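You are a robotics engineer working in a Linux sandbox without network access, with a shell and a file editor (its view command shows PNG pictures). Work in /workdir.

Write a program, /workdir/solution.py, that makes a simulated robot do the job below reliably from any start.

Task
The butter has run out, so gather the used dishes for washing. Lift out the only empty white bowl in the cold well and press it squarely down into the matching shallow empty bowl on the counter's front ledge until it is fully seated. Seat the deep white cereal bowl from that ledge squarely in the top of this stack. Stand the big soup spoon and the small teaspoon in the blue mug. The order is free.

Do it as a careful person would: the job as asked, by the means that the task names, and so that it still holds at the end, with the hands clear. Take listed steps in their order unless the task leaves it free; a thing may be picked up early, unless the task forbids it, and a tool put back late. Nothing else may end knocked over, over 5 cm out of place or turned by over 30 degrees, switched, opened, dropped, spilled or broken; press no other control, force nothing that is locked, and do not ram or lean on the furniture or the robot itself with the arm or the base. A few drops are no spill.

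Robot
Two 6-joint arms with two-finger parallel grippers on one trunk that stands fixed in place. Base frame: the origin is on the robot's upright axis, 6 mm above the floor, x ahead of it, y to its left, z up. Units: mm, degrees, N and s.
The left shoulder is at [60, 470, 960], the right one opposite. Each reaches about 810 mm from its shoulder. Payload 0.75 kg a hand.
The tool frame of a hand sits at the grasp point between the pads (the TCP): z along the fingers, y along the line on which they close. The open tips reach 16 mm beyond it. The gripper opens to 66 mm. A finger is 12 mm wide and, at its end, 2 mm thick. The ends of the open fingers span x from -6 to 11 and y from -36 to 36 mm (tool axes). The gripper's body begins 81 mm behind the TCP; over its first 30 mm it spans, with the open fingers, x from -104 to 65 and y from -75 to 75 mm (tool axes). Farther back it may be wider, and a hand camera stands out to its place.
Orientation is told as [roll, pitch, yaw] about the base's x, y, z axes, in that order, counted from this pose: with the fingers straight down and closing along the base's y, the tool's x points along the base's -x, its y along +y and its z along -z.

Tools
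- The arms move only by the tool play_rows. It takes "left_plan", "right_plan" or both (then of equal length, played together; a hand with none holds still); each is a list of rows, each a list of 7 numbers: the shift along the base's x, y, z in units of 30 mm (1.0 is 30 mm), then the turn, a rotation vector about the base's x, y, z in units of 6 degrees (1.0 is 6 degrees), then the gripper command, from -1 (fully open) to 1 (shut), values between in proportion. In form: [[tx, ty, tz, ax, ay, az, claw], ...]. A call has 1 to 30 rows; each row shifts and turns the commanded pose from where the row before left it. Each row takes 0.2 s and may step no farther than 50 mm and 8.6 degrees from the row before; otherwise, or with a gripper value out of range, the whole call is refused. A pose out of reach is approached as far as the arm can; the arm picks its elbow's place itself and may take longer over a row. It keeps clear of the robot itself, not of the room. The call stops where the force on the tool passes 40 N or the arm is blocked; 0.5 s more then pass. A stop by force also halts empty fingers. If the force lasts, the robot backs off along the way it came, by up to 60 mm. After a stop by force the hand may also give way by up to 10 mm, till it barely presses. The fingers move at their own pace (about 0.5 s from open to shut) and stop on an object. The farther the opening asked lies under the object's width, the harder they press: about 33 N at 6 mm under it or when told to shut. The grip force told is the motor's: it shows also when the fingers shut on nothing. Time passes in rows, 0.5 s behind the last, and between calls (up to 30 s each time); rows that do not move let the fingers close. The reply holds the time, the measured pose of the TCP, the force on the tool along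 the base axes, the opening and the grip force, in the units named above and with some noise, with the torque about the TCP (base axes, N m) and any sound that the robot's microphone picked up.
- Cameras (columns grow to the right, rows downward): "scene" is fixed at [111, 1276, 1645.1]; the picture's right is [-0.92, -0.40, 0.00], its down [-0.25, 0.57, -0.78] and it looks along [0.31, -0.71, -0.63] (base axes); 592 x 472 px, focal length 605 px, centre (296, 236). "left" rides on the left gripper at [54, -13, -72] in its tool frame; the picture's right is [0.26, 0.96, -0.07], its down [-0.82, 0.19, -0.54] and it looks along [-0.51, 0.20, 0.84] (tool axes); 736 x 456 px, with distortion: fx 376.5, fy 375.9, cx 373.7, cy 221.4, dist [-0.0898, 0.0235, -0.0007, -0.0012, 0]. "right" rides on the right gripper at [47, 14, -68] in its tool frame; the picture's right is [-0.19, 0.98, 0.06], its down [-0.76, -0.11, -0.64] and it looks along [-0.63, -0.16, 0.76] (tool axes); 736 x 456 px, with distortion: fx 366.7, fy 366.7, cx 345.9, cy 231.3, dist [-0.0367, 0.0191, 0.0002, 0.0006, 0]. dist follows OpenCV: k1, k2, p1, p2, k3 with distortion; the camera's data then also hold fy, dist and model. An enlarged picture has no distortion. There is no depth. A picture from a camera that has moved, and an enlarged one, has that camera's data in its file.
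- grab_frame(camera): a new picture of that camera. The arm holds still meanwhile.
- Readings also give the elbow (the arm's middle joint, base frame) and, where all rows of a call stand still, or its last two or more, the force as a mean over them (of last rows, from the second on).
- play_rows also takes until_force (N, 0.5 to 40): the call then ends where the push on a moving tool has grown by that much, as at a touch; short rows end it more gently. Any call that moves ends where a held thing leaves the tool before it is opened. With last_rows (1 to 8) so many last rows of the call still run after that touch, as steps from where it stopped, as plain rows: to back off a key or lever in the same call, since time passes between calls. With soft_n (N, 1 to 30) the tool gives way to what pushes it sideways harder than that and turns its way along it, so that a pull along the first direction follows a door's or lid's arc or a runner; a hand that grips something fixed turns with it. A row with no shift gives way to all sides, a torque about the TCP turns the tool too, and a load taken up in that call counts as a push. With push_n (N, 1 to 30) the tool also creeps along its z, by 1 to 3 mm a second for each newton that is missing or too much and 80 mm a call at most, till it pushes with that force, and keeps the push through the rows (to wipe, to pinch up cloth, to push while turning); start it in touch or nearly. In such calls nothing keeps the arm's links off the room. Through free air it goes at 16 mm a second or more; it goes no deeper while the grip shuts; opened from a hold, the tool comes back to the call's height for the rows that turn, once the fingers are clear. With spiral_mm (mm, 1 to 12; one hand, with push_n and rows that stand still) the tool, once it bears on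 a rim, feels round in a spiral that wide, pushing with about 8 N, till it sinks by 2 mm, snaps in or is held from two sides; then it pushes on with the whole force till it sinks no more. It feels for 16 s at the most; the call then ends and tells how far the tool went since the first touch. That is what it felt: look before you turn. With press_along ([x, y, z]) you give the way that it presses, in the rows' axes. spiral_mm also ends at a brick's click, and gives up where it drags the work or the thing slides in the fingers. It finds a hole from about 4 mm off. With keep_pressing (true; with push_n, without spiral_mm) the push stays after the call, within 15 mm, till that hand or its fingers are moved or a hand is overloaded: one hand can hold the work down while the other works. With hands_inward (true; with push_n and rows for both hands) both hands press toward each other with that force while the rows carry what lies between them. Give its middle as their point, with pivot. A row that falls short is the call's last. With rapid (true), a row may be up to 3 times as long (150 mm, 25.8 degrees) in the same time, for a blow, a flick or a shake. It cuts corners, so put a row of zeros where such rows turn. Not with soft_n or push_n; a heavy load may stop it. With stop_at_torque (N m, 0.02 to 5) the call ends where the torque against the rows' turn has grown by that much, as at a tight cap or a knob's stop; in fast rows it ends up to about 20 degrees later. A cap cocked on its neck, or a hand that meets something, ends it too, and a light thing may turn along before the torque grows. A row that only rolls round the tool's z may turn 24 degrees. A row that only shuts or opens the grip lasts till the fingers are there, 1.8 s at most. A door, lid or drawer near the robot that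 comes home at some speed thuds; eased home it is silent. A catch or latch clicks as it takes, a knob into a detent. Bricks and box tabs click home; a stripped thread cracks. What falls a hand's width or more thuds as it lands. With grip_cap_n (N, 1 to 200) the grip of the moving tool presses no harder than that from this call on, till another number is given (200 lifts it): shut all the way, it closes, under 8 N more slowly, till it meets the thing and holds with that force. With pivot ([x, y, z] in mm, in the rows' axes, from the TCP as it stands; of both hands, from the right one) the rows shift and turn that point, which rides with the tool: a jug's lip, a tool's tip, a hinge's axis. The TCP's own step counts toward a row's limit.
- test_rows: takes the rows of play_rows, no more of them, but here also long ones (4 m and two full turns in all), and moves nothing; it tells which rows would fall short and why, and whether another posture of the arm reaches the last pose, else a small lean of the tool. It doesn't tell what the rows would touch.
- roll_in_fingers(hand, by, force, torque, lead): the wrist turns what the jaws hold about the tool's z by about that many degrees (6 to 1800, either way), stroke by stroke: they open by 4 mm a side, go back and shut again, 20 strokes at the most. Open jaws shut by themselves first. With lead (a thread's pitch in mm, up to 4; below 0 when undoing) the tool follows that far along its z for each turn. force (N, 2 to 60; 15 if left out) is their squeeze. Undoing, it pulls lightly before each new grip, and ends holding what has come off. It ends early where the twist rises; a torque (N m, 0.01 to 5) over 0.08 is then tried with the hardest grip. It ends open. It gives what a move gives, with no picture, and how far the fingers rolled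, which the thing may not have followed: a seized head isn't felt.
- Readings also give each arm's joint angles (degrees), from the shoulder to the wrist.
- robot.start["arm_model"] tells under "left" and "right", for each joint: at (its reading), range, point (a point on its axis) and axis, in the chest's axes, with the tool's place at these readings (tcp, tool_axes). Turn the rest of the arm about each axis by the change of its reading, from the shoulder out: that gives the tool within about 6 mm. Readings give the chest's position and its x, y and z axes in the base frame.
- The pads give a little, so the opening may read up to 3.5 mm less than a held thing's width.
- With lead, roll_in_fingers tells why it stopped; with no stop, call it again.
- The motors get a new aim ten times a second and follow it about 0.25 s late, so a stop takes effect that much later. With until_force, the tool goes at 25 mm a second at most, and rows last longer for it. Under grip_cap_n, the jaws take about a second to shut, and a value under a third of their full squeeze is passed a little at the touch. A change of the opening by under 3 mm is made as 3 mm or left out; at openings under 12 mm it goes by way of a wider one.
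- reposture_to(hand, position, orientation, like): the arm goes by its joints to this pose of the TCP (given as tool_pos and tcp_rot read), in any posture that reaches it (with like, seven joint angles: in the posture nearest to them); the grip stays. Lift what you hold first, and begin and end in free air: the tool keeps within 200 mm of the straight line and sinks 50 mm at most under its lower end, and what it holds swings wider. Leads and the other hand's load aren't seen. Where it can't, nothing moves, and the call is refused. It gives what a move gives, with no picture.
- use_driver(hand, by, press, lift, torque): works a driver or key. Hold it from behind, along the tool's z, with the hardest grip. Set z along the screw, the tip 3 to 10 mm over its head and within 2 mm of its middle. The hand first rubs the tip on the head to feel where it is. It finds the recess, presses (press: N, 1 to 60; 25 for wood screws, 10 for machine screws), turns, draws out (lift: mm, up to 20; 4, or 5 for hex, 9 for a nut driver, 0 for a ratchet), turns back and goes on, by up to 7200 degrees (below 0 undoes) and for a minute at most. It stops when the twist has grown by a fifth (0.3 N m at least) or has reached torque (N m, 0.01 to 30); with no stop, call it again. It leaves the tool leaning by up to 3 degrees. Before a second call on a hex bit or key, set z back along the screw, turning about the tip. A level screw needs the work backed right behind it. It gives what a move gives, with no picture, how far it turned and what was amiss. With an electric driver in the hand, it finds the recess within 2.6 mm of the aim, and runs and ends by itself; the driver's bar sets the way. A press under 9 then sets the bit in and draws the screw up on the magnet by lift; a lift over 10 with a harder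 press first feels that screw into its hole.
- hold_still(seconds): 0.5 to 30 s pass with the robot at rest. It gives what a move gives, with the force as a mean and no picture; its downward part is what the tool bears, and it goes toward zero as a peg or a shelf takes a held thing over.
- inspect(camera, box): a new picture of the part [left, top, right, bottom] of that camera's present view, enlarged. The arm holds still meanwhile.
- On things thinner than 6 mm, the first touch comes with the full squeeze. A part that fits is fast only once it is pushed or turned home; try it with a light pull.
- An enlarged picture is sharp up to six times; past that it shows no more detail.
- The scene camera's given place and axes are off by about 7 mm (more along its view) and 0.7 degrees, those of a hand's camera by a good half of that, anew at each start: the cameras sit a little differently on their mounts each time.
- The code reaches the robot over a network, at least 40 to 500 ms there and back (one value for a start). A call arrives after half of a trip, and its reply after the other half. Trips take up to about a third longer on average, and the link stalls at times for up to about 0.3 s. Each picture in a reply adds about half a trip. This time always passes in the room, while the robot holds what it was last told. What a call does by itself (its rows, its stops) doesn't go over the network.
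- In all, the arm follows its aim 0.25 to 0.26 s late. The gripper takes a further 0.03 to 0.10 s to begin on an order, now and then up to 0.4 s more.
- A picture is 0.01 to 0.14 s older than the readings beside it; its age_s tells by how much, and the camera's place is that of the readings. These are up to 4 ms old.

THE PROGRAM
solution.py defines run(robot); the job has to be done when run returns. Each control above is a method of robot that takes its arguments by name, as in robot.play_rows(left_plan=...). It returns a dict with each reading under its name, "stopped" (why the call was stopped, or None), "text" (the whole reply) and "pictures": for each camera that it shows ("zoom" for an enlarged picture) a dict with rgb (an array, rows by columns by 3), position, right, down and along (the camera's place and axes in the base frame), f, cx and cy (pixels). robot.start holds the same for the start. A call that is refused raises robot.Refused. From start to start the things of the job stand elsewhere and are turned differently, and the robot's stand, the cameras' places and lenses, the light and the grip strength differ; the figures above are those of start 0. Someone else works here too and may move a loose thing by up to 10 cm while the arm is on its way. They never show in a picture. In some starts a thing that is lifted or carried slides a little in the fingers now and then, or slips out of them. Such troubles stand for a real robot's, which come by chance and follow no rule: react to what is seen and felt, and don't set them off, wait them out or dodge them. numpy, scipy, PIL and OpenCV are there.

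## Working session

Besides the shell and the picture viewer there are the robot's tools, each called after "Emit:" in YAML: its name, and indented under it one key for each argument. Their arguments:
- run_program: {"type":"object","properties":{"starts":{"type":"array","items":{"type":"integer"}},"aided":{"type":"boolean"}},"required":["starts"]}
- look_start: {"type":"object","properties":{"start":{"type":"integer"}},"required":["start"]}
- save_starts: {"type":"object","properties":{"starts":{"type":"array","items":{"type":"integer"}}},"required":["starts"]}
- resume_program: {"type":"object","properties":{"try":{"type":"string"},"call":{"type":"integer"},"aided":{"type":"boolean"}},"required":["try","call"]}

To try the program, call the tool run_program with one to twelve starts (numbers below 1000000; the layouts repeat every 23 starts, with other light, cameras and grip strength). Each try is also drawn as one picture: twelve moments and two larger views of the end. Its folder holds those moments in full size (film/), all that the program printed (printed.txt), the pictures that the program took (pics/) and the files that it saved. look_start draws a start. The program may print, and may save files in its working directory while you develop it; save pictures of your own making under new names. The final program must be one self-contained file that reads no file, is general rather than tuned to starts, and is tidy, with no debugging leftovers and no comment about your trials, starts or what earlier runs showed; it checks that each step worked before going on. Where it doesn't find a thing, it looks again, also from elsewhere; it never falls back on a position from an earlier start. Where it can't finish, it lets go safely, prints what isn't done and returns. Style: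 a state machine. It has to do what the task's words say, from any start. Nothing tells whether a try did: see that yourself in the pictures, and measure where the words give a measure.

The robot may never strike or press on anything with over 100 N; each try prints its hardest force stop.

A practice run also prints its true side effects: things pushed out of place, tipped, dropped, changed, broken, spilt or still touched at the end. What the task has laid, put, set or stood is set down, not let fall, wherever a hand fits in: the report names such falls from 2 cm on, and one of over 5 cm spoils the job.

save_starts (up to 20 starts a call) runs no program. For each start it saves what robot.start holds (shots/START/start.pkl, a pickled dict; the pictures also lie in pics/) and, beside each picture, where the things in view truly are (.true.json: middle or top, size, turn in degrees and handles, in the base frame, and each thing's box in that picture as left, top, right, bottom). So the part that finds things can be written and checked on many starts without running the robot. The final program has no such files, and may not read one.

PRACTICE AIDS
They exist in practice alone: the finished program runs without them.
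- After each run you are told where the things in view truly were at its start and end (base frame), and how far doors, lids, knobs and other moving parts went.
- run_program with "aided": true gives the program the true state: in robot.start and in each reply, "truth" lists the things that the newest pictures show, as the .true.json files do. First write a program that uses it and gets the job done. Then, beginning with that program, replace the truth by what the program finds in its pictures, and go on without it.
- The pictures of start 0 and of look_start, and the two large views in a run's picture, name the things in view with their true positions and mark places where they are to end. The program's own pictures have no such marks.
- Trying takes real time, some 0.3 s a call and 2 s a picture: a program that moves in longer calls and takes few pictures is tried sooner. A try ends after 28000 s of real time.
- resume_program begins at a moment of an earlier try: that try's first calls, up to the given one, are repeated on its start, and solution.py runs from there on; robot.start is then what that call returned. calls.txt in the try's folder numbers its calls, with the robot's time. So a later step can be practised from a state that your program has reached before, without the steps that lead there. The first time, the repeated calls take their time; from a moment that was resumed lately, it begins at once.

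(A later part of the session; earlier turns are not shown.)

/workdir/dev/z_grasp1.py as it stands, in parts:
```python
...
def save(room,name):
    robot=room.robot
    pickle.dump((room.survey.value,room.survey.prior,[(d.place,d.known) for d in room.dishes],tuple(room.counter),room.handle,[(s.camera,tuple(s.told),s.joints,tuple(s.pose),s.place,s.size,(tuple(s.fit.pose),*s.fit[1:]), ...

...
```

```bash
cd /workdir && cp src/z_dev.py dev/z_dev_drops.py.txt && cp /tmp/z_dev_keep.py src/z_dev.py && diff -r src_024 src; ./build.sh final && python dev/lint.py && md5sum solution.py && head -40 solution.py && grep -n -i -E "start [0-9]|trial|debug|truth|open\(|pickle|imwrite" solution.py
```

```text
diff -r src_024/f_arm.py src/f_arm.py
41d40
<         self.stopped = None  # why the last move was cut short; the next one is then slower
113,114c112
<             self.stopped = reply["stopped"]
<             if self.stopped:
---
>             if reply["stopped"]:
119,121c117,119
<             if self.stopped:
<                 break
<         return self.stopped
---
>             if reply["stopped"]:
>                 return reply["stopped"]
>         return None
132d129
<             count *= 3 if self.stopped else 1
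171a169,180
>     def hop(self):
>         """Bends a stretched elbow by an upward and a downward stroke, which leave the tool a little higher.
> 
>         If it bends while the shoulder rises, their frictions add up to a force reading that stops the arm.
>         """
>         joints = self.told_joints
>         if joints[2] < self.kinematics.crank + 45:
>             up = [(-0.6, -1)] + [(-1.7, -0.4)] * 5 + [(-1, -0.1), (-0.5, 0.2)]
>             down = [(0.5, 1)] + [(0.35, 3.5)] * 4
>             self.play([self.pose_at(joints + [0, shoulder, elbow, 0, -elbow, 0])
>                        for shoulder, elbow in np.cumsum(up + down, 0)])
> 
177c186
<                 if not self.line(self.raised(start, height), 12):
---
>                 if self.pose.p[2] > start.p[2] + height - 8 or not self.line(self.raised(start, height), 12):
178a188
>                 self.hop()
257c267
<             if not self.play(poses, rest=1):
---
>             if not self.play(poses, rest=1) and norm(self.pose.p - goal.p) < 35:
259a270
>             self.hop()
diff -r src_024/g_room.py src/g_room.py
312a313
>         self.butter.expect(self.butter.pose, WELL_GUESS + SHALLOW.height, 2.5)
diff -r src_024/i_job.py src/i_job.py
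61c61
<         """Looks where a bowl stands or has fallen, and chooses the arm and the grasp."""
---
>         """Looks where a bowl stands, and chooses the arm and the grasp."""
63,67c63,64
<         lost = bowl.rim if self.missing_at is None else self.missing_at
<         if not bowl.known and not room.seek_fallen(bowl, lost):
<             if norm(level(lost - room.stack.rim)) > 1.6 * bowl.shape.radius:
<                 raise Setback(f"the {bowl.name} is not found", lost)
<             return self.count_in_stack
---
>         if not bowl.known:
>             return self.find_fallen_bowl
74a72,83
>     def find_fallen_bowl(self):
>         """Looks where a bowl has got to that has left the hand, and whether it has knocked the stack askew."""
>         room, bowl = self.room, self.item
>         lost = bowl.rim if self.missing_at is None else self.missing_at
>         if not room.seek_fallen(bowl, lost):
>             if norm(level(lost - room.stack.rim)) > 1.6 * bowl.shape.radius:
>                 raise Setback(f"the {bowl.name} is not found", lost)
>             return self.count_in_stack
>         if room.stack is not room.base and room.top_of_stack(self.arm).tilt > self.SQUARE:
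>             self.todo = {room.stack: self.square_bowl, **self.todo}
>         return self.choose
> 
86c95
<         if arm.pose.p[2] > grasp.pose.p[2] + 6:
---
>         if arm.pose.p[2] > grasp.pose.p[2] + 8:
99c108,111
<             arm.travel(arm.raised(tool, 110), 20)
---
>             if not self.wedged:
>                 arm.travel(arm.raised(tool, 110), 20)
>             if self.wedged:
>                 return self.regrip_bowl
108a121,134
> 
>     @property
>     def wedged(self):
>         """Whether a bowl has swung down in the fingers, so that its wall holds them far apart."""
>         return self.arm.gap > self.item.shape.bite / 2
> 
>     def regrip_bowl(self):
>         """Squeezes a bowl that has swung down. If that doesn't right it, it goes back to be taken anew."""
>         arm = self.arm
>         arm.grip(0)
>         if not self.wedged:
>             return self.carry_bowl
>         arm.load = arm.pose.local(arm.pose.times(self.held).apply(self.item.shape.skin) - UP * 40)
>         return self.put_back
diff -r src_024/z_dev.py src/z_dev.py
112a113,114
>     if ONLY_BUTTER:
>         for k in (Dev.job.room.cereal,*Dev.job.room.spoons): del Dev.job.todo[k]
113a116
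> ONLY_BUTTER=False
2104 solution.py
no doc: ['run']
2105 lines
1b641756cd0b374a1f1d49dbf0510d30  solution.py
"""Gather the used dishes: stack the two bowls in the shallow one, stand both spoons in the mug.

`Job`, at the end, is the state machine. After a look round, each thing goes through these states:

    bowl:   find -> take -> carry -> nest -> square -> press
    spoon:  find -> take -> (shift, and find again) -> view -> carry -> stand -> check

A state whose check fails raises `Setback`; `recover` then gets the hand clear and the thing is sought anew.
`Room` finds things by their outlines in the pictures, `Survey` fits their places together with the errors of
the arms and cameras, and `Arm` moves a hand between true poses.

Units are millimetres, degrees and newtons, in the robot's base frame.
"""
import contextlib
import copy
import itertools
from collections import namedtuple

import cv2
import numpy as np
from scipy.interpolate import PchipInterpolator
from scipy.ndimage import gaussian_filter1d
from scipy.spatial.transform import Rotation

# ------------------------------------------------------------------ geometry

UP = np.array([0.0, 0.0, 1.0])
ZERO = np.zeros(3)
FINGERS_DOWN = np.diag([-1.0, 1.0, -1.0])
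SIDES = ("left", "right")


def top_rated(pairs):
    """Of pairs of a rating and a thing, the thing with the highest rating, or None."""
    return max(pairs, key=lambda pair: pair[0], default=(0, None))[1]


def norm(v):
    return np.linalg.norm(v, axis=-1)
```

```bash
cd /workdir && rm -rf src_042 && cp -r src src_042 && cp solution.py solution_042.py
```

```text
(no output)
```

Emit:
run_program:
  starts: [123,124,125,126,127,128,129,130,131,132,133,134]

```text
start 123: the program ran to its end; ended at 445 s after 241 calls; force stops 11, the hardest at 40 N; side effects: none; picture: runs/042_start123/film.png
truly, at the start (base frame, mm): butter bowl middle [707.0, 335.0, 781.0], turned -89.0 degrees; spare bowl top [506.0, 290.0, 896.0], turned -90.0 degrees; cereal bowl middle [536.0, 475.0, 924.0], turned -101.0 degrees; butter bowl top [707.0, 335.0, 762.0], turned -89.0 degrees; soup spoon middle [517.0, -135.0, 899.0], turned 77.0 degrees; teaspoon middle [379.0, 11.0, 897.0], turned -81.0 degrees; spare bowl middle [506.0, 290.0, 915.0], turned -90.0 degrees; mug middle [539.0, 134.0, 937.0], turned -105.0 degrees; kitchen scale tare button middle [640.0, -454.0, 909.0], slid to -0.0 (shut 0.0, open 2.0); glass cupboard drawer middle [498.0, -518.0, 770.0], slid to 0.0 (shut 0.0, open 475.0)
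truly, at the end (base frame, mm): butter bowl middle [500.0, 293.0, 923.0], turned -28.0 degrees; spare bowl top [500.0, 293.0, 896.0], turned -88.0 degrees; cereal bowl middle [501.0, 293.0, 939.0], turned -111.0 degrees; butter bowl top [500.0, 293.0, 905.0], turned -28.0 degrees; soup spoon middle [549.0, 119.0, 975.0], turned 117.0 degrees; mug top [544.0, 151.0, 897.0], turned -105.0 degrees; teaspoon middle [570.0, 153.0, 964.0], turned 173.0 degrees; spare bowl middle [500.0, 293.0, 915.0], turned -88.0 degrees; kitchen scale tare button middle [640.0, -454.0, 909.0], slid to -0.0 (shut 0.0, open 2.0); glass cupboard drawer middle [498.0, -518.0, 770.0], slid to 0.0 (shut 0.0, open 475.0)
truly, parts that move: kitchen scale tare button slides from 0 (shut) to 2 (open) mm: -0 at the start, -0 to -0 on the way, -0 at the end; glass cupboard drawer slides from 0 (shut) to 475 (open) mm: 0 at the start, 0 to 0 on the way, 0 at the end; cold well thermostat turns from -75 (shut) to 75 (open) degrees: -25 at the start, -25 to -25 on the way, -25 at the end; cooling switch turns from -10 (shut) to 10 (open) degrees: 10 at the start, 10 to 10 on the way, 10 at the end; fridge thermostat turns from -75 (shut) to 75 (open) degrees: -25 at the start, -25 to -25 on the way, -25 at the end
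Setback: the soup spoon is not seen where it was
All done.

start 124: the program ran to its end; ended at 352 s after 232 calls; force stops 1, the hardest at 40 N; side effects: none; picture: runs/042_start124/film.png
truly, at the start (base frame, mm): butter bowl middle [748.0, 486.0, 794.0], turned -95.0 degrees; spare bowl top [562.0, 470.0, 909.0], turned -86.0 degrees; cereal bowl middle [612.0, 646.0, 937.0], turned 80.0 degrees; butter bowl top [748.0, 486.0, 775.0], turned -95.0 degrees; soup spoon middle [406.0, 224.0, 912.0], turned -99.0 degrees; teaspoon middle [538.0, 80.0, 910.0], turned 165.0 degrees; mug middle [537.0, 307.0, 950.0], turned -26.0 degrees; mug middle [578.0, -581.0, 950.0], turned -117.0 degrees; fridge switch middle [341.0, 282.0, 795.0], turned to 10.0 degrees (shut -10.0, open 10.0); tumbler middle [470.0, -730.0, 945.0], turned -97.0 degrees; spare bowl middle [562.0, 470.0, 928.0], turned -86.0 degrees; fridge thermostat middle [323.0, 198.0, 793.0], turned to -25.0 degrees (shut -75.0, open 75.0); kitchen scale tare button middle [572.0, -280.0, 922.0], slid to -0.0 (shut 0.0, open 2.0)
truly, at the end (base frame, mm): butter bowl middle [558.0, 474.0, 936.0], turned -20.0 degrees; cereal bowl middle [558.0, 474.0, 952.0], turned 47.0 degrees; soup spoon middle [550.0, 316.0, 986.0], turned -171.0 degrees; mug top [521.0, 314.0, 910.0], turned -26.0 degrees; teaspoon middle [542.0, 327.0, 975.0], turned -145.0 degrees; spare bowl middle [558.0, 474.0, 928.0], turned -80.0 degrees; mug middle [537.0, 307.0, 950.0], turned -26.0 degrees; mug middle [578.0, -581.0, 950.0], turned -117.0 degrees; tumbler middle [470.0, -730.0, 945.0], turned -97.0 degrees; kitchen scale tare button middle [572.0, -280.0, 922.0], slid to -0.0 (shut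 0.0, open 2.0)
truly, parts that move: fridge switch turns from -10 (shut) to 10 (open) degrees: 10 at the start, 10 to 10 on the way, 10 at the end; fridge thermostat turns from -75 (shut) to 75 (open) degrees: -25 at the start, -25 to -25 on the way, -25 at the end; kitchen scale tare button slides from 0 (shut) to 2 (open) mm: -0 at the start, -0 to -0 on the way, -0 at the end
All done.

start 125: the program ran to its end; ended at 408 s after 261 calls; force stops 1, the hardest at 40 N; side effects: none; picture: runs/042_start125/film.png
truly, at the start (base frame, mm): butter bowl middle [611.0, -325.0, 789.0], turned -96.0 degrees; spare bowl top [402.0, -355.0, 904.0], turned -99.0 degrees; cereal bowl middle [422.0, -171.0, 932.0], turned -127.0 degrees; butter bowl top [611.0, -325.0, 770.0], turned -96.0 degrees; soup spoon middle [416.0, -848.0, 907.0], turned 90.0 degrees; teaspoon middle [312.0, -413.0, 905.0], turned -80.0 degrees; spare bowl middle [402.0, -355.0, 923.0], turned -99.0 degrees; side plate middle [374.0, 311.0, 939.0], turned -41.0 degrees; side plate middle [374.0, 311.0, 932.0], turned -46.0 degrees; side plate middle [374.0, 311.0, 926.0], turned -34.0 degrees; side plate middle [374.0, 311.0, 920.0], turned -34.0 degrees; side plate middle [374.0, 311.0, 914.0], turned -40.0 degrees; side plate middle [374.0, 311.0, 908.0], turned -54.0 degrees; mug middle [317.0, -567.0, 945.0], turned -150.0 degrees; plate cupboard drawer middle [490.0, 401.0, 777.0], slid to 0.0 (shut 0.0, open 475.0); side plate middle [660.0, 453.0, 908.0], turned -93.0 degrees
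truly, at the end (base frame, mm): butter bowl middle [398.0, -349.0, 933.0], turned -44.0 degrees; spare bowl top [398.0, -349.0, 904.0], turned -97.0 degrees; cereal bowl middle [399.0, -349.0, 948.0], turned -165.0 degrees; butter bowl top [399.0, -349.0, 914.0], turned -44.0 degrees; soup spoon middle [348.0, -536.0, 979.0], turned -140.0 degrees; mug top [332.0, -558.0, 905.0], turned -150.0 degrees; teaspoon middle [358.0, -559.0, 971.0], turned -170.0 degrees; mug middle [317.0, -567.0, 945.0], turned -150.0 degrees; side plate middle [374.0, 311.0, 939.0], turned -41.0 degrees; spare bowl middle [398.0, -349.0, 923.0], turned -97.0 degrees; side plate middle [374.0, 311.0, 932.0], turned -46.0 degrees; side plate middle [374.0, 311.0, 926.0], turned -34.0 degrees; side plate middle [374.0, 311.0, 920.0], turned -34.0 degrees; side plate middle [374.0, 311.0, 914.0], turned -40.0 degrees; side plate middle [374.0, 311.0, 908.0], turned -54.0 degrees; foil lid middle [558.0, -514.0, 825.0], its own corners [[530.0, -517.0, 827.0], [566.0, -543.0, 834.0], [587.0, -511.0, 823.0], [551.0, -488.0, 817.0]], 100% lying open
truly, parts that move: plate cupboard drawer slides from 0 (shut) to 475 (open) mm: 0 at the start, 0 to 0 on the way, 0 at the end; fridge switch turns from -10 (shut) to 10 (open) degrees: 10 at the start, 10 to 10 on the way, 10 at the end; fridge thermostat turns from -75 (shut) to 75 (open) degrees: -25 at the start, -25 to -25 on the way, -25 at the end; kitchen scale tare button slides from 0 (shut) to 2 (open) mm: -0 at the start, -0 to -0 on the way, -0 at the end
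All done.

start 126: the program ran to its end; ended at 360 s after 223 calls; force stops 0; side effects: none; picture: runs/042_start126/film.png
truly, at the start (base frame, mm): butter bowl middle [622.0, 350.0, 798.0], turned -89.0 degrees; spare bowl top [448.0, 286.0, 913.0], turned -176.0 degrees; cereal bowl middle [455.0, 481.0, 941.0], turned 119.0 degrees; butter bowl top [622.0, 350.0, 779.0], turned -89.0 degrees; soup spoon middle [478.0, -44.0, 916.0], turned 21.0 degrees; teaspoon middle [391.0, 80.0, 914.0], turned -176.0 degrees; spare bowl middle [448.0, 286.0, 932.0], turned -176.0 degrees; kitchen scale tare button middle [625.0, -441.0, 926.0], slid to -0.0 (shut 0.0, open 2.0); mug middle [522.0, 110.0, 954.0], turned 76.0 degrees; cold well thermostat middle [230.0, 494.0, 797.0], turned to -25.0 degrees (shut -75.0, open 75.0)
truly, at the end (base frame, mm): butter bowl middle [443.0, 290.0, 940.0], turned -55.0 degrees; spare bowl top [443.0, 290.0, 913.0], turned -175.0 degrees; cereal bowl middle [443.0, 290.0, 956.0], turned 113.0 degrees; butter bowl top [443.0, 290.0, 921.0], turned -55.0 degrees; soup spoon middle [526.0, 64.0, 990.0], turned 125.0 degrees; teaspoon middle [542.0, 105.0, 981.0], turned -171.0 degrees; spare bowl middle [443.0, 290.0, 932.0], turned -175.0 degrees; kitchen scale tare button middle [625.0, -441.0, 926.0], slid to -0.0 (shut 0.0, open 2.0)
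truly, parts that move: kitchen scale tare button slides from 0 (shut) to 2 (open) mm: -0 at the start, -0 to -0 on the way, -0 at the end; cold well thermostat turns from -75 (shut) to 75 (open) degrees: -25 at the start, -25 to -25 on the way, -25 at the end; fridge thermostat turns from -75 (shut) to 75 (open) degrees: -25 at the start, -25 to -25 on the way, -25 at the end; fridge switch turns from -10 (shut) to 10 (open) degrees: 10 at the start, 10 to 10 on the way, 10 at the end
All done.

start 127: the program ran to its end; ended at 441 s after 281 calls; force stops 0; side effects: none; picture: runs/042_start127/film.png
truly, at the start (base frame, mm): butter bowl middle [619.0, 333.0, 788.0], turned -86.0 degrees; spare bowl top [450.0, 312.0, 903.0], turned -90.0 degrees; cereal bowl middle [437.0, 481.0, 931.0], turned -95.0 degrees; butter bowl top [619.0, 333.0, 769.0], turned -86.0 degrees; soup spoon middle [302.0, 6.0, 906.0], turned 71.0 degrees; teaspoon middle [339.0, -176.0, 904.0], turned 31.0 degrees; spare bowl middle [450.0, 312.0, 922.0], turned -90.0 degrees; kitchen scale tare button middle [489.0, -378.0, 916.0], slid to -0.0 (shut 0.0, open 2.0); mug middle [454.0, 145.0, 945.0], turned 54.0 degrees; kitchen scale middle [591.0, -372.0, 906.0], turned -119.0 degrees; cooling switch middle [256.0, 603.0, 790.0], turned to 10.0 degrees (shut -10.0, open 10.0); glass cupboard drawer middle [466.0, -528.0, 777.0], slid to 0.0 (shut 0.0, open 475.0); foil lid middle [602.0, 213.0, 823.0], its own corners [[581.0, 232.0, 816.0], [587.0, 188.0, 813.0], [622.0, 194.0, 829.0], [615.0, 237.0, 832.0]], 100% lying open
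truly, at the end (base frame, mm): butter bowl middle [450.0, 312.0, 930.0], turned -31.0 degrees; spare bowl top [450.0, 312.0, 903.0], turned -91.0 degrees; cereal bowl middle [450.0, 312.0, 946.0], turned -17.0 degrees; butter bowl top [450.0, 312.0, 912.0], turned -31.0 degrees; soup spoon middle [472.0, 132.0, 979.0], turned -156.0 degrees; teaspoon middle [432.0, 153.0, 970.0], turned -21.0 degrees; kitchen scale tare button middle [489.0, -378.0, 916.0], slid to -0.0 (shut 0.0, open 2.0); spare bowl middle [450.0, 312.0, 922.0], turned -91.0 degrees; kitchen scale middle [591.0, -372.0, 906.0], turned -119.0 degrees; glass cupboard drawer middle [466.0, -528.0, 777.0], slid to 0.0 (shut 0.0, open 475.0); mug middle [454.0, 144.0, 945.0], turned 54.0 degrees; mug middle [586.0, -748.0, 945.0], turned -110.0 degrees
truly, parts that move: kitchen scale tare button slides from 0 (shut) to 2 (open) mm: -0 at the start, -0 to -0 on the way, -0 at the end; cooling switch turns from -10 (shut) to 10 (open) degrees: 10 at the start, 10 to 10 on the way, 10 at the end; glass cupboard drawer slides from 0 (shut) to 475 (open) mm: 0 at the start, 0 to 0 on the way, 0 at the end; fridge thermostat turns from -75 (shut) to 75 (open) degrees: -25 at the start, -25 to -25 on the way, -25 at the end; fridge switch turns from -10 (shut) to 10 (open) degrees: 10 at the start, 10 to 10 on the way, 10 at the end
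Setback: the left hand has lost its hold
Setback: the cereal bowl is not seen where it was
Setback: the right hand has lost its hold
All done.

start 128: the program ran to its end; ended at 383 s after 189 calls; force stops 0; side effects: cereal bowl was not pressed home; picture: runs/042_start128/film.png
truly, at the start (base frame, mm): butter bowl middle [656.0, 171.0, 784.0], turned -85.0 degrees; spare bowl top [442.0, 135.0, 899.0], turned -86.0 degrees; cereal bowl middle [439.0, 309.0, 927.0], turned 28.0 degrees; butter bowl top [656.0, 171.0, 765.0], turned -85.0 degrees; soup spoon middle [348.0, -107.0, 902.0], turned 179.0 degrees; teaspoon middle [527.0, -257.0, 900.0], turned 94.0 degrees; spare bowl middle [442.0, 135.0, 918.0], turned -86.0 degrees; mug middle [502.0, -82.0, 941.0], turned 180.0 degrees; fridge switch middle [274.0, -82.0, 786.0], turned to 10.0 degrees (shut -10.0, open 10.0); fridge thermostat middle [268.0, -167.0, 783.0], turned to -25.0 degrees (shut -75.0, open 75.0); cold well thermostat middle [262.0, 353.0, 783.0], turned to -25.0 degrees (shut -75.0, open 75.0); cooling switch middle [268.0, 438.0, 786.0], turned to 10.0 degrees (shut -10.0, open 10.0); foil lid middle [602.0, -19.0, 821.0], its own corners [[574.0, -23.0, 822.0], [612.0, -47.0, 830.0], [630.0, -14.0, 819.0], [593.0, 8.0, 813.0]], 100% lying open
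truly, at the end (base frame, mm): butter bowl middle [450.0, 127.0, 931.0], turned -54.0 degrees; spare bowl top [443.0, 134.0, 899.0], turned -86.0 degrees; cereal bowl middle [446.0, 131.0, 947.0], turned 5.0 degrees; butter bowl top [453.0, 124.0, 913.0], turned -54.0 degrees; soup spoon middle [553.0, -84.0, 979.0], turned -178.0 degrees; mug top [520.0, -82.0, 900.0], turned 180.0 degrees; teaspoon middle [544.0, -66.0, 969.0], turned -121.0 degrees; kitchen scale tare button middle [527.0, -507.0, 912.0], slid to -0.0 (shut 0.0, open 2.0); kitchen scale middle [629.0, -507.0, 902.0], turned -122.0 degrees; spare bowl middle [443.0, 134.0, 918.0], turned -86.0 degrees; side plate middle [394.0, 840.0, 934.0], turned -94.0 degrees; side plate middle [394.0, 840.0, 928.0], turned -99.0 degrees
truly, parts that move: fridge switch turns from -10 (shut) to 10 (open) degrees: 10 at the start, 10 to 10 on the way, 10 at the end; fridge thermostat turns from -75 (shut) to 75 (open) degrees: -25 at the start, -25 to -25 on the way, -25 at the end; cold well thermostat turns from -75 (shut) to 75 (open) degrees: -25 at the start, -25 to -25 on the way, -25 at the end; cooling switch turns from -10 (shut) to 10 (open) degrees: 10 at the start, 10 to 10 on the way, 10 at the end; kitchen scale tare button slides from 0 (shut) to 2 (open) mm: -0 at the start, -0 to -0 on the way, -0 at the end
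Setback: the left hand has lost its hold
Setback: the left arm has no room at the cereal bowl
Setback: the left arm has no room at the cereal bowl
Setback: the left arm has no room at the cereal bowl
Setback: the left arm has no room at the cereal bowl
Setback: the left arm has no room at the cereal bowl
Setback: the left arm has no room at the cereal bowl
Setback: the left arm has no room at the cereal bowl
Not done: cereal bowl

start 129: the program ran to its end; ended at 324 s after 171 calls; force stops 0; side effects: none; picture: runs/042_start129/film.png
truly, at the start (base frame, mm): butter bowl middle [636.0, 407.0, 794.0], turned -88.0 degrees; spare bowl top [474.0, 359.0, 909.0], turned 179.0 degrees; cereal bowl middle [437.0, 520.0, 937.0], turned -83.0 degrees; butter bowl top [636.0, 407.0, 775.0], turned -88.0 degrees; soup spoon middle [347.0, 143.0, 912.0], turned -113.0 degrees; mug top [472.0, 129.0, 910.0], turned -74.0 degrees; teaspoon middle [478.0, -105.0, 910.0], turned -49.0 degrees; spare bowl middle [474.0, 359.0, 928.0], turned 179.0 degrees; mug middle [477.0, 112.0, 950.0], turned -74.0 degrees; kitchen scale tare button middle [575.0, -253.0, 922.0], slid to -0.0 (shut 0.0, open 2.0); serving fork middle [604.0, 548.0, 786.0], turned -104.0 degrees; foil lid middle [621.0, 279.0, 828.0], its own corners [[600.0, 297.0, 822.0], [608.0, 252.0, 819.0], [643.0, 261.0, 835.0], [633.0, 303.0, 837.0]], 100% lying open; glass cupboard drawer middle [528.0, -469.0, 782.0], slid to 0.0 (shut 0.0, open 475.0); foil lid middle [624.0, 249.0, 834.0], its own corners [[600.0, 246.0, 819.0], [616.0, 231.0, 858.0], [648.0, 251.0, 849.0], [631.0, 266.0, 812.0]], 64% lying open
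truly, at the end (base frame, mm): butter bowl middle [468.0, 359.0, 936.0], turned -2.0 degrees; spare bowl top [468.0, 359.0, 909.0], turned 178.0 degrees; cereal bowl middle [469.0, 359.0, 952.0], turned -4.0 degrees; butter bowl top [468.0, 359.0, 917.0], turned -2.0 degrees; soup spoon middle [469.0, 92.0, 994.0], turned 99.0 degrees; mug top [472.0, 129.0, 910.0], turned -74.0 degrees; teaspoon middle [498.0, 133.0, 976.0], turned -173.0 degrees; spare bowl middle [468.0, 359.0, 928.0], turned 178.0 degrees; kitchen scale tare button middle [575.0, -253.0, 922.0], slid to -0.0 (shut 0.0, open 2.0); glass cupboard drawer middle [528.0, -469.0, 782.0], slid to 0.0 (shut 0.0, open 475.0); mug middle [477.0, 112.0, 950.0], turned -74.0 degrees
truly, parts that move: kitchen scale tare button slides from 0 (shut) to 2 (open) mm: -0 at the start, -0 to -0 on the way, -0 at the end; glass cupboard drawer slides from 0 (shut) to 475 (open) mm: 0 at the start, 0 to 0 on the way, 0 at the end
All done.

start 130: the program ran to its end; ended at 294 s after 189 calls; force stops 2, the hardest at 40 N; side effects: none; picture: runs/042_start130/film.png
truly, at the start (base frame, mm): butter bowl middle [641.0, 255.0, 799.0], turned -82.0 degrees; spare bowl top [461.0, 204.0, 914.0], turned 109.0 degrees; cereal bowl middle [458.0, 387.0, 942.0], turned 112.0 degrees; butter bowl top [641.0, 255.0, 780.0], turned -82.0 degrees; soup spoon middle [396.0, -105.0, 918.0], turned 102.0 degrees; teaspoon middle [493.0, -207.0, 915.0], turned -62.0 degrees; spare bowl middle [461.0, 204.0, 933.0], turned 109.0 degrees; mug middle [507.0, -61.0, 956.0], turned -170.0 degrees; cold well thermostat middle [246.0, 420.0, 798.0], turned to -25.0 degrees (shut -75.0,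 open 75.0); glass cupboard drawer middle [503.0, -616.0, 788.0], slid to 0.0 (shut 0.0, open 475.0)
truly, at the end (base frame, mm): butter bowl middle [462.0, 204.0, 944.0], turned -41.0 degrees; spare bowl top [462.0, 204.0, 914.0], turned 109.0 degrees; cereal bowl middle [463.0, 204.0, 959.0], turned 107.0 degrees; butter bowl top [462.0, 204.0, 925.0], turned -41.0 degrees; soup spoon middle [548.0, -44.0, 990.0], turned -142.0 degrees; mug top [525.0, -58.0, 915.0], turned -170.0 degrees; teaspoon middle [533.0, -33.0, 982.0], turned -105.0 degrees; spare bowl middle [462.0, 204.0, 933.0], turned 109.0 degrees
truly, parts that move: cold well thermostat turns from -75 (shut) to 75 (open) degrees: -25 at the start, -25 to -25 on the way, -25 at the end; glass cupboard drawer slides from 0 (shut) to 475 (open) mm: 0 at the start, 0 to 0 on the way, 0 at the end
All done.

start 131: the program ran to its end; ended at 325 s after 171 calls; force stops 2, the hardest at 40 N; side effects: none; picture: runs/042_start131/film.png
truly, at the start (base frame, mm): butter bowl middle [641.0, 556.0, 784.0], turned -84.0 degrees; spare bowl top [438.0, 483.0, 899.0], turned -86.0 degrees; cereal bowl middle [425.0, 677.0, 927.0], turned 51.0 degrees; butter bowl top [641.0, 556.0, 765.0], turned -84.0 degrees; soup spoon middle [344.0, 301.0, 902.0], turned -78.0 degrees; teaspoon middle [510.0, 37.0, 900.0], turned 26.0 degrees; spare bowl middle [438.0, 483.0, 918.0], turned -86.0 degrees; mug middle [536.0, 236.0, 940.0], turned 74.0 degrees
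truly, at the end (base frame, mm): butter bowl middle [438.0, 484.0, 928.0], turned -38.0 degrees; cereal bowl middle [438.0, 484.0, 944.0], turned -41.0 degrees; soup spoon middle [524.0, 187.0, 979.0], turned 84.0 degrees; teaspoon middle [555.0, 202.0, 968.0], turned 152.0 degrees; spare bowl middle [437.0, 484.0, 918.0], turned -86.0 degrees; mug middle [536.0, 236.0, 940.0], turned 74.0 degrees
truly, parts that move: cold well thermostat turns from -75 (shut) to 75 (open) degrees: -25 at the start, -25 to -25 on the way, -25 at the end; cooling switch turns from -10 (shut) to 10 (open) degrees: 10 at the start, 10 to 10 on the way, 10 at the end; kitchen scale tare button slides from 0 (shut) to 2 (open) mm: -0 at the start, -0 to -0 on the way, -0 at the end; fridge thermostat turns from -75 (shut) to 75 (open) degrees: -25 at the start, -25 to -25 on the way, -25 at the end
All done.

start 132: the program ran to its end; ended at 327 s after 207 calls; force stops 1, the hardest at 40 N; side effects: none; picture: runs/042_start132/film.png
truly, at the start (base frame, mm): butter bowl middle [663.0, 396.0, 794.0], turned -96.0 degrees; spare bowl top [416.0, 372.0, 909.0], turned -9.0 degrees; cereal bowl middle [477.0, 547.0, 937.0], turned 137.0 degrees; butter bowl top [663.0, 396.0, 775.0], turned -96.0 degrees; soup spoon middle [335.0, -31.0, 912.0], turned 78.0 degrees; mug top [477.0, 128.0, 910.0], turned -5.0 degrees; teaspoon middle [335.0, 184.0, 910.0], turned -75.0 degrees; spare bowl middle [416.0, 372.0, 928.0], turned -9.0 degrees; mug middle [495.0, 126.0, 950.0], turned -5.0 degrees; kitchen scale tare button middle [557.0, -423.0, 922.0], slid to -0.0 (shut 0.0, open 2.0); cold well thermostat middle [282.0, 594.0, 793.0], turned to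 -25.0 degrees (shut -75.0, open 75.0); mug middle [567.0, -686.0, 950.0], turned -113.0 degrees; glass cupboard drawer middle [455.0, -461.0, 783.0], slid to 0.0 (shut 0.0, open 475.0); kitchen scale middle [606.0, -333.0, 912.0], turned -61.0 degrees; foil lid middle [622.0, 274.0, 828.0], its own corners [[603.0, 294.0, 822.0], [606.0, 249.0, 819.0], [642.0, 254.0, 835.0], [637.0, 297.0, 837.0]], 100% lying open; foil lid middle [622.0, 244.0, 834.0], its own corners [[598.0, 244.0, 819.0], [612.0, 227.0, 858.0], [646.0, 244.0, 849.0], [631.0, 260.0, 812.0]], 64% lying open
truly, at the end (base frame, mm): butter bowl middle [415.0, 377.0, 936.0], turned -65.0 degrees; spare bowl top [415.0, 377.0, 909.0], turned -5.0 degrees; cereal bowl middle [415.0, 377.0, 952.0], turned 109.0 degrees; butter bowl top [415.0, 377.0, 917.0], turned -65.0 degrees; soup spoon middle [511.0, 136.0, 991.0], turned 175.0 degrees; teaspoon middle [474.0, 102.0, 976.0], turned 86.0 degrees; spare bowl middle [415.0, 377.0, 928.0], turned -5.0 degrees; kitchen scale tare button middle [557.0, -423.0, 922.0], slid to -0.0 (shut 0.0, open 2.0); mug middle [567.0, -686.0, 950.0], turned -113.0 degrees; glass cupboard drawer middle [455.0, -461.0, 783.0], slid to 0.0 (shut 0.0, open 475.0); kitchen scale middle [606.0, -333.0, 912.0], turned -61.0 degrees; mug middle [495.0, 126.0, 950.0], turned -5.0 degrees
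truly, parts that move: kitchen scale tare button slides from 0 (shut) to 2 (open) mm: -0 at the start, -0 to -0 on the way, -0 at the end; cold well thermostat turns from -75 (shut) to 75 (open) degrees: -25 at the start, -25 to -25 on the way, -25 at the end; glass cupboard drawer slides from 0 (shut) to 475 (open) mm: 0 at the start, 0 to 0 on the way, 0 at the end; fridge thermostat turns from -75 (shut) to 75 (open) degrees: -25 at the start, -25 to -25 on the way, -25 at the end
All done.

start 133: the program ran to its end; ended at 332 s after 204 calls; force stops 0; side effects: none; picture: runs/042_start133/film.png
truly, at the start (base frame, mm): butter bowl middle [636.0, -279.0, 798.0], turned -102.0 degrees; spare bowl top [400.0, -309.0, 913.0], turned -91.0 degrees; cereal bowl middle [446.0, -124.0, 941.0], turned 74.0 degrees; butter bowl top [636.0, -279.0, 779.0], turned -102.0 degrees; soup spoon middle [278.0, -509.0, 916.0], turned 107.0 degrees; teaspoon middle [400.0, -704.0, 914.0], turned -57.0 degrees; side plate middle [472.0, 412.0, 948.0], turned -102.0 degrees; side plate middle [472.0, 413.0, 942.0], turned -107.0 degrees; side plate middle [472.0, 413.0, 935.0], turned -95.0 degrees; side plate middle [472.0, 413.0, 929.0], turned -94.0 degrees; side plate middle [472.0, 413.0, 923.0], turned -101.0 degrees; side plate middle [472.0, 413.0, 917.0], turned -114.0 degrees; spare bowl middle [400.0, -309.0, 932.0], turned -91.0 degrees; mug middle [435.0, -492.0, 954.0], turned 156.0 degrees; plate cupboard drawer middle [561.0, 453.0, 787.0], slid to 0.0 (shut 0.0, open 475.0); foil lid middle [569.0, -465.0, 834.0], its own corners [[540.0, -466.0, 836.0], [575.0, -494.0, 844.0], [597.0, -464.0, 833.0], [563.0, -438.0, 826.0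]], 100% lying open
truly, at the end (base frame, mm): butter bowl middle [396.0, -305.0, 940.0], turned -89.0 degrees; spare bowl top [396.0, -305.0, 913.0], turned -89.0 degrees; cereal bowl middle [397.0, -304.0, 956.0], turned 52.0 degrees; butter bowl top [396.0, -305.0, 922.0], turned -89.0 degrees; soup spoon middle [475.0, -513.0, 988.0], turned 157.0 degrees; teaspoon middle [460.0, -475.0, 982.0], turned -91.0 degrees; mug middle [435.0, -492.0, 954.0], turned 156.0 degrees; side plate middle [472.0, 412.0, 948.0], turned -102.0 degrees; side plate middle [472.0, 413.0, 942.0], turned -107.0 degrees; side plate middle [472.0, 413.0, 935.0], turned -95.0 degrees; side plate middle [472.0, 413.0, 929.0], turned -94.0 degrees; side plate middle [472.0, 413.0, 923.0], turned -101.0 degrees; spare bowl middle [396.0, -305.0, 932.0], turned -89.0 degrees; side plate middle [472.0, 413.0, 917.0], turned -114.0 degrees; foil lid middle [569.0, -465.0, 834.0], its own corners [[540.0, -466.0, 836.0], [575.0, -495.0, 843.0], [597.0, -464.0, 832.0], [563.0, -438.0, 827.0]], 100% lying open; cream cheese portion middle [568.0, -467.0, 826.0], turned -37.0 degrees
truly, parts that move: plate cupboard drawer slides from 0 (shut) to 475 (open) mm: 0 at the start, 0 to 0 on the way, 0 at the end; fridge switch turns from -10 (shut) to 10 (open) degrees: 10 at the start, 10 to 10 on the way, 10 at the end; fridge thermostat turns from -75 (shut) to 75 (open) degrees: -25 at the start, -25 to -25 on the way, -25 at the end
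Setback: the right hand has lost its hold
All done.

start 134: the program ran to its end; ended at 419 s after 258 calls; force stops 3, the hardest at 40 N; side effects: none; picture: runs/042_start134/film.png
truly, at the start (base frame, mm): butter bowl middle [690.0, 643.0, 797.0], turned -87.0 degrees; spare bowl top [518.0, 607.0, 912.0], turned -78.0 degrees; cereal bowl middle [508.0, 803.0, 940.0], turned -88.0 degrees; butter bowl top [690.0, 643.0, 778.0], turned -87.0 degrees; soup spoon middle [341.0, 442.0, 916.0], turned -92.0 degrees; teaspoon middle [452.0, 169.0, 913.0], turned -78.0 degrees; tumbler middle [506.0, -586.0, 949.0], turned -93.0 degrees; tumbler middle [501.0, -696.0, 949.0], turned -93.0 degrees; mug middle [604.0, -431.0, 954.0], turned -113.0 degrees; mug middle [503.0, 425.0, 954.0], turned 172.0 degrees; fridge thermostat middle [299.0, 330.0, 796.0], turned to -25.0 degrees (shut -75.0, open 75.0); fridge switch middle [311.0, 415.0, 799.0], turned to 10.0 degrees (shut -10.0, open 10.0); lid middle [459.0, -876.0, 1111.0], turned to -0.0 degrees (shut 0.0, open 82.0); orange juice paddle middle [693.0, -666.0, 1081.0], turned to -0.0 degrees (shut 0.0, open 22.0)
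truly, at the end (base frame, mm): butter bowl middle [500.0, 614.0, 940.0], turned 113.0 degrees; spare bowl top [500.0, 614.0, 912.0], turned -67.0 degrees; cereal bowl middle [500.0, 614.0, 955.0], turned -114.0 degrees; butter bowl top [500.0, 614.0, 921.0], turned 113.0 degrees; soup spoon middle [542.0, 414.0, 985.0], turned 157.0 degrees; mug top [521.0, 422.0, 913.0], turned 172.0 degrees; teaspoon middle [541.0, 407.0, 979.0], turned 147.0 degrees; mug middle [503.0, 425.0, 954.0], turned 172.0 degrees; tumbler middle [506.0, -586.0, 949.0], turned -93.0 degrees; spare bowl middle [500.0, 614.0, 931.0], turned -67.0 degrees; tumbler middle [501.0, -696.0, 949.0], turned -93.0 degrees; mug middle [604.0, -431.0, 954.0], turned -113.0 degrees; lid middle [459.0, -876.0, 1111.0], turned to -0.0 degrees (shut 0.0, open 82.0); orange juice paddle middle [693.0, -666.0, 1081.0], turned to -0.0 degrees (shut 0.0, open 22.0)
truly, parts that move: fridge thermostat turns from -75 (shut) to 75 (open) degrees: -25 at the start, -25 to -25 on the way, -25 at the end; fridge switch turns from -10 (shut) to 10 (open) degrees: 10 at the start, 10 to 10 on the way, 10 at the end; lid turns from 0 (shut) to 82 (open) degrees: -0 at the start, -0 to -0 on the way, -0 at the end; orange juice paddle turns from 0 (shut) to 22 (open) degrees: -0 at the start, -0 to -0 on the way, -0 at the end; kitchen scale tare button slides from 0 (shut) to 2 (open) mm: -0 at the start, -0 to -0 on the way, -0 at the end
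Setback: the left hand has lost its hold
All done.
```

```bash
cd /workdir && ls runs/042_start128 runs/042_start128/pics | head -100 | tr '\n' ' '; echo; awk '{printf "%s:%s:%s ", $1,$2,substr($4,1,4)}' runs/042_start128/calls.txt | fold -w 200 | head -12
```

```text
runs/042_start128: calls.txt film film.png pics printed.txt solution.py  runs/042_start128/pics: 000_left.json 000_left.png 000_right.json 000_right.png 000_scene.json 000_scene.png 001_scene.json 001_scene.png 005_left.json 005_left.png 008_left.json 008_left.png 012_right.json 012_right.png 013_zoom.json 013_zoom.png 014_zoom.json 014_zoom.png 015_zoom.json 015_zoom.png 016_zoom.json 016_zoom.png 017_zoom.json 017_zoom.png 021_left.json 021_left.png 024_left.json 024_left.png 026_left.json 026_left.png 029_left.json 029_left.png 033_left.json 033_left.png 036_left.json 036_left.png 038_left.json 038_left.png 045_zoom.json 045_zoom.png 060_zoom.json 060_zoom.png 074_zoom.json 074_zoom.png 085_zoom.json 085_zoom.png 087_left.json 087_left.png 093_zoom.json 093_zoom.png 104_zoom.json 104_zoom.png 105_zoom.json 105_zoom.png 106_zoom.json 106_zoom.png 108_zoom.json 108_zoom.png 111_left.json 111_left.png 113_left.json 113_left.png 116_left.json 116_left.png 118_left.json 118_left.png 121_zoom.json 121_zoom.png 122_zoom.json 122_zoom.png 123_zoom.json 123_zoom.png 124_zoom.json 124_zoom.png 125_zoom.json 125_zoom.png 126_zoom.json 126_zoom.png 127_zoom.json 127_zoom.png 128_zoom.json 128_zoom.png 129_zoom.json 129_zoom.png 130_zoom.json 130_zoom.png 133_right.json 133_right.png 136_right.json 136_right.png 138_right.json 
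1:0.2:grab 2:6.9:play 3:9.7:play 4:9.9:grab 5:12.5:play 6:12.8:grab 7:16.4:play 8:21.0:play 9:21.3:grab 10:22.0:insp 11:22.4:insp 12:22.9:insp 13:23.3:insp 14:23.8:insp 15:28.5:play 16:30.9:play 17:31
.1:grab 18:35.1:play 19:35.4:grab 20:38.5:play 21:38.8:grab 22:43.8:play 23:44.0:grab 24:51.4:play 25:52.4:play 26:52.7:grab 27:56.7:play 28:56.9:grab 29:61.5:play 30:61.8:grab 31:65.6:play 32:66.8:pl
ay 33:68.0:play 34:69.2:play 35:69.4:insp 36:70.7:play 37:71.7:play 38:72.7:play 39:74.4:play 40:75.8:play 41:77.5:play 42:79.3:play 43:81.3:play 44:85.7:play 45:86.8:play 46:88.0:play 47:88.3:insp 48
:90.3:play 49:91.2:play 50:92.2:play 51:93.2:play 52:94.1:play 53:95.1:play 54:96.7:play 55:99.2:play 56:101.0:play 57:105.0:play 58:105.2:insp 59:110.9:play 60:112.4:play 61:113.4:play 62:117.2:play 
63:118.5:play 64:120.7:play 65:125.5:play 66:125.7:insp 67:129.1:play 68:129.3:grab 69:134.5:play 70:135.6:play 71:136.8:play 72:138.0:play 73:138.2:insp 74:139.5:play 75:140.5:play 76:141.5:play 77:1
43.4:play 78:144.8:play 79:146.2:play 80:149.3:play 81:153.5:play 82:153.8:insp 83:157.8:insp 84:161.8:insp 85:165.7:insp 86:171.9:play 87:172.2:grab 88:180.4:play 89:180.7:grab 90:189.1:play 91:189.4
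:grab 92:196.8:play 93:197.1:grab 94:207.1:play 95:207.3:insp 96:208.2:insp 97:209.1:insp 98:210.0:insp 99:210.9:insp 100:211.8:insp 101:212.7:insp 102:213.6:insp 103:214.0:insp 104:221.7:insp 105:229
.9:play 106:230.1:grab 107:236.8:play 108:237.1:grab 109:239.7:play 110:240.0:grab 111:246.0:play 112:246.3:grab 113:250.1:play 114:250.4:grab 115:254.9:play 116:255.2:grab 117:259.4:play 118:259.6:gr
ab 119:265.4:play 120:266.6:play 121:267.7:play 122:268.0:grab 123:269.3:play 124:270.3:play 125:271.4:play 126:273.7:play 127:275.3:play 128:276.6:play 129:277.9:play 130:284.1:play 131:284.4:insp 13
2:286.1:play 133:286.4:insp 134:288.2:play 135:289.4:play 136:290.6:play 137:290.8:insp 138:292.2:play 139:293.2:play 140:294.1:play 141:294.4:insp 142:296.0:play 143:296.9:play 144:297.9:play 145:298
.9:play 146:299.8:play 147:302.2:play 148:305.6:play 149:307.4:play 150:314.2:play 151:317.7:play 152:318.0:insp 153:318.8:insp 154:323.4:play 155:323.6:grab 156:330.1:play 157:331.2:play 158:332.5:pl
ay 159:332.8:grab 160:334.2:play 161:335.2:play 162:336.2:play 163:338.5:play 164:340.1:play 165:341.3:play 166:342.9:play 167:348.3:play 168:348.6:insp 169:350.3:play 170:350.6:insp 171:353.0:play 17
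```

View /workdir/runs/042_start128/film.png

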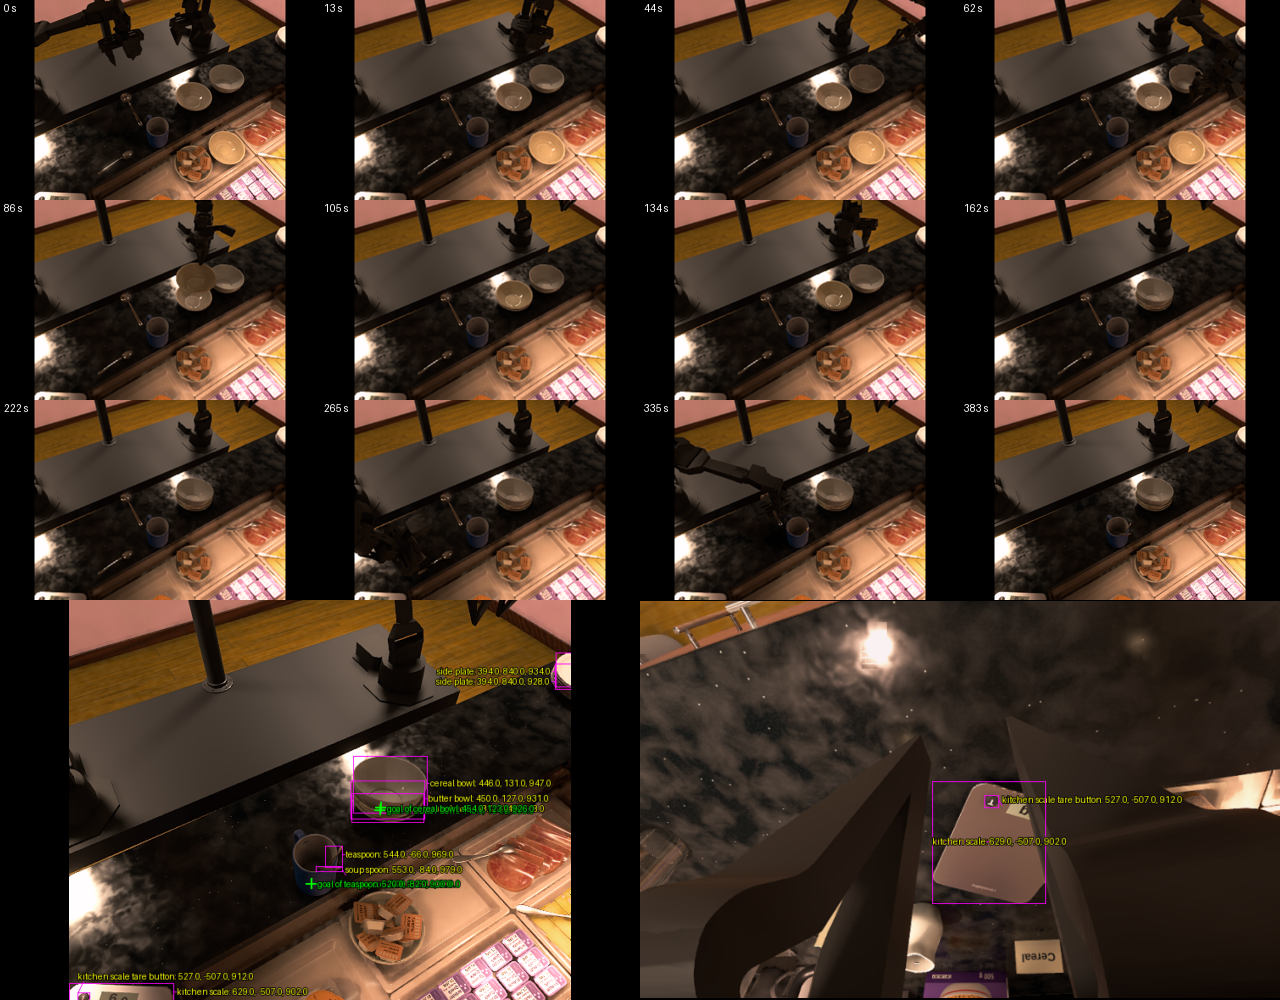

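```bash
cd /workdir && python - <<'EOF'
from PIL import Image
import json
ims=[Image.open(f'runs/042_start128/pics/{n}.png').convert('RGB') for n in ('121_zoom','122_zoom','111_left','118_left')]
ims=[i.resize((int(i.width*330/i.height),330)) for i in ims]
W=Image.new('RGB',(1070,660))
W.paste(ims[0],(0,0));W.paste(ims[1],(535,0));W.paste(ims[2],(0,330));W.paste(ims[3],(535,330))
W.save('view/s128_stack.png')
EOF
sed -n 95,198p src/e_world.py
```

```text
    def __init__(self, survey, name, shape, foot=0.0):
        self.survey, self.name, self.shape = survey, name, shape
        self.place, self.known, self.fallen = (name, 0), False, False
        survey.add(name, [0], 1.0)
        self.expect(upright(ZERO), foot + shape.height, 1.0)

    def expect(self, pose, height, spread):
        """Takes the rim to be about there, `height` over the counter give or take `spread`, and level.

        For a fallen dish, neither its height nor its tilt is taken for granted.
        """
        swing = swing_between(UP, pose.R[:, 2]) * self.fallen
        spreads = (20, 8, 8) if self.fallen else (spread, 0.01, 0.01)
        self.survey.add(self.place, [*pose.p[:2], height, *swing[:2]], [100, 100, *spreads])

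    def put(self, pose, height, spread):
        """Starts on a new place."""
        self.place, self.known = (self.name, self.place[1] + 1), True
        self.expect(pose, height, spread)

    @property
    def height(self):
        return self.survey.value[self.place][2]

    @property
    def pose(self):
        return self.survey.pose_of(self.place)

    @property
    def rim(self):
        return self.pose.p

    @property
    def hull(self):
        return self.pose.apply(self.shape.skin)

    def note(self, picture, fit):
        return self.survey.note(picture, fit, self.place, self.name)


class Spoon:
    """A spoon; its pose is None while it isn't known where it is."""

    def __init__(self, name, shape):
        self.name, self.shape, self.pose, self.in_mug = name, shape, None, False
        self.backdrop = None  # a picture of the mug without it
        self.missed_at = []
        self.hunches = []  # ratings and poses of what looked a little like it in the last search

    @property
    def hull(self):
        return self.pose.apply(self.shape.outline + 4 * self.shape.normals)

    @property
    def rod(self):
        return Rod(*self.pose.apply([self.shape.handle_point(0), self.shape.tip]), 2 if self.in_mug else 12)


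class Drum(namedtuple("Drum", "top radius")):
    """An upright cylinder from `top` downward."""

    def distance(self, points):
        out, above = norm(level(points - self.top)) - self.radius, points[..., 2] - self.top[2]
        return np.where((out > 0) & (above > 0), np.hypot(out, above), np.maximum(out, above))


class Rod(namedtuple("Rod", "start end radius")):
    def distance(self, points):
        span = self.end - self.start
        share = np.clip((points - self.start) @ span / (span @ span), 0, 1)
        return norm(points - self.start - share[..., None] * span) - self.radius


class Counter(namedtuple("Counter", "edge inward")):
    """The top with its well: a point on the well's near edge, and the way across that edge."""

    LEDGE_DEPTH = 290
    WELL_SIDE = 300

    @property
    def along(self):
        return np.cross(UP, self.inward)

    @property
    def tiles(self):
        """Squares that cover the ledge along the well."""
        tile = np.array([[2, 0], [2, 40], [-150, 0], [-150, 40]])
        return [self.edge + (tile + [0, y]) @ [self.inward, self.along] for y in range(-240, 240, 40)]

    def beyond_edge(self, points):
        return (points - self.edge) @ self.inward

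    def over_well(self, points):
        return np.minimum(self.beyond_edge(points), self.WELL_SIDE - np.abs((points - self.edge) @ self.along))

    def bears(self, points):
        """Whether the top lies under these points, give or take a little."""
        return (self.over_well(points) < 15) & (self.beyond_edge(points) > -self.LEDGE_DEPTH - 25)

    def distance(self, points):
        inside, above = self.over_well(points), points[..., 2] - self.edge[2]
        return np.where(inside > 0, np.hypot(inside, np.maximum(above, 0)), np.maximum(above, inside))
```

View /workdir/view/s128_stack.png

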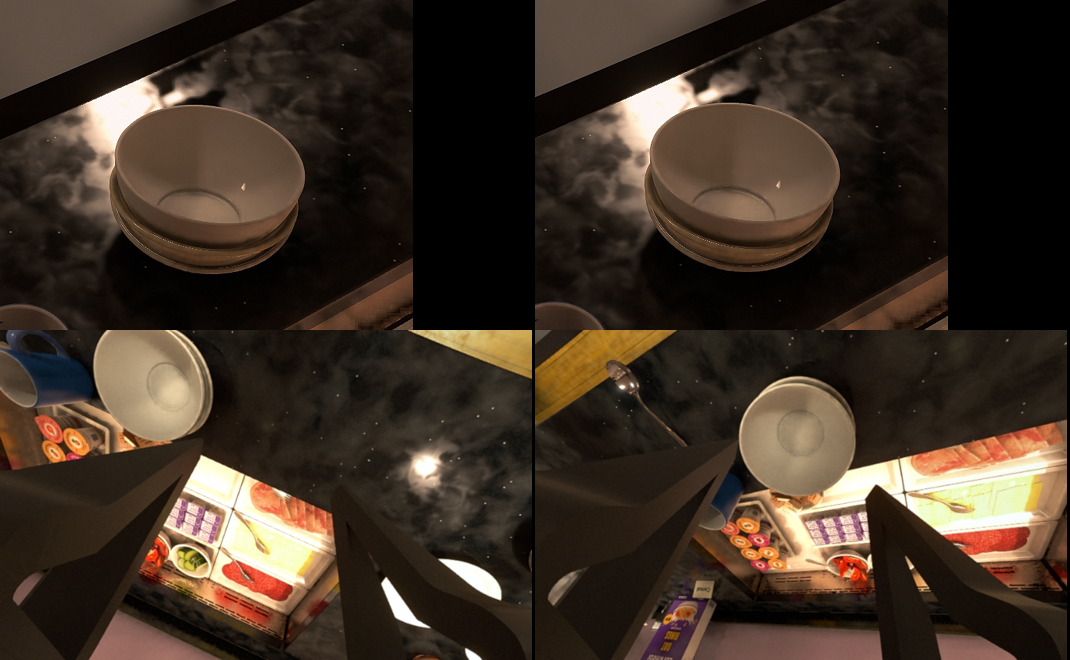

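Emit:
save_starts:
  starts: [128]

```text
shots/128: start.pkl, pics/000_scene.true.json, pics/000_right.true.json, pics/000_left.true.json
```

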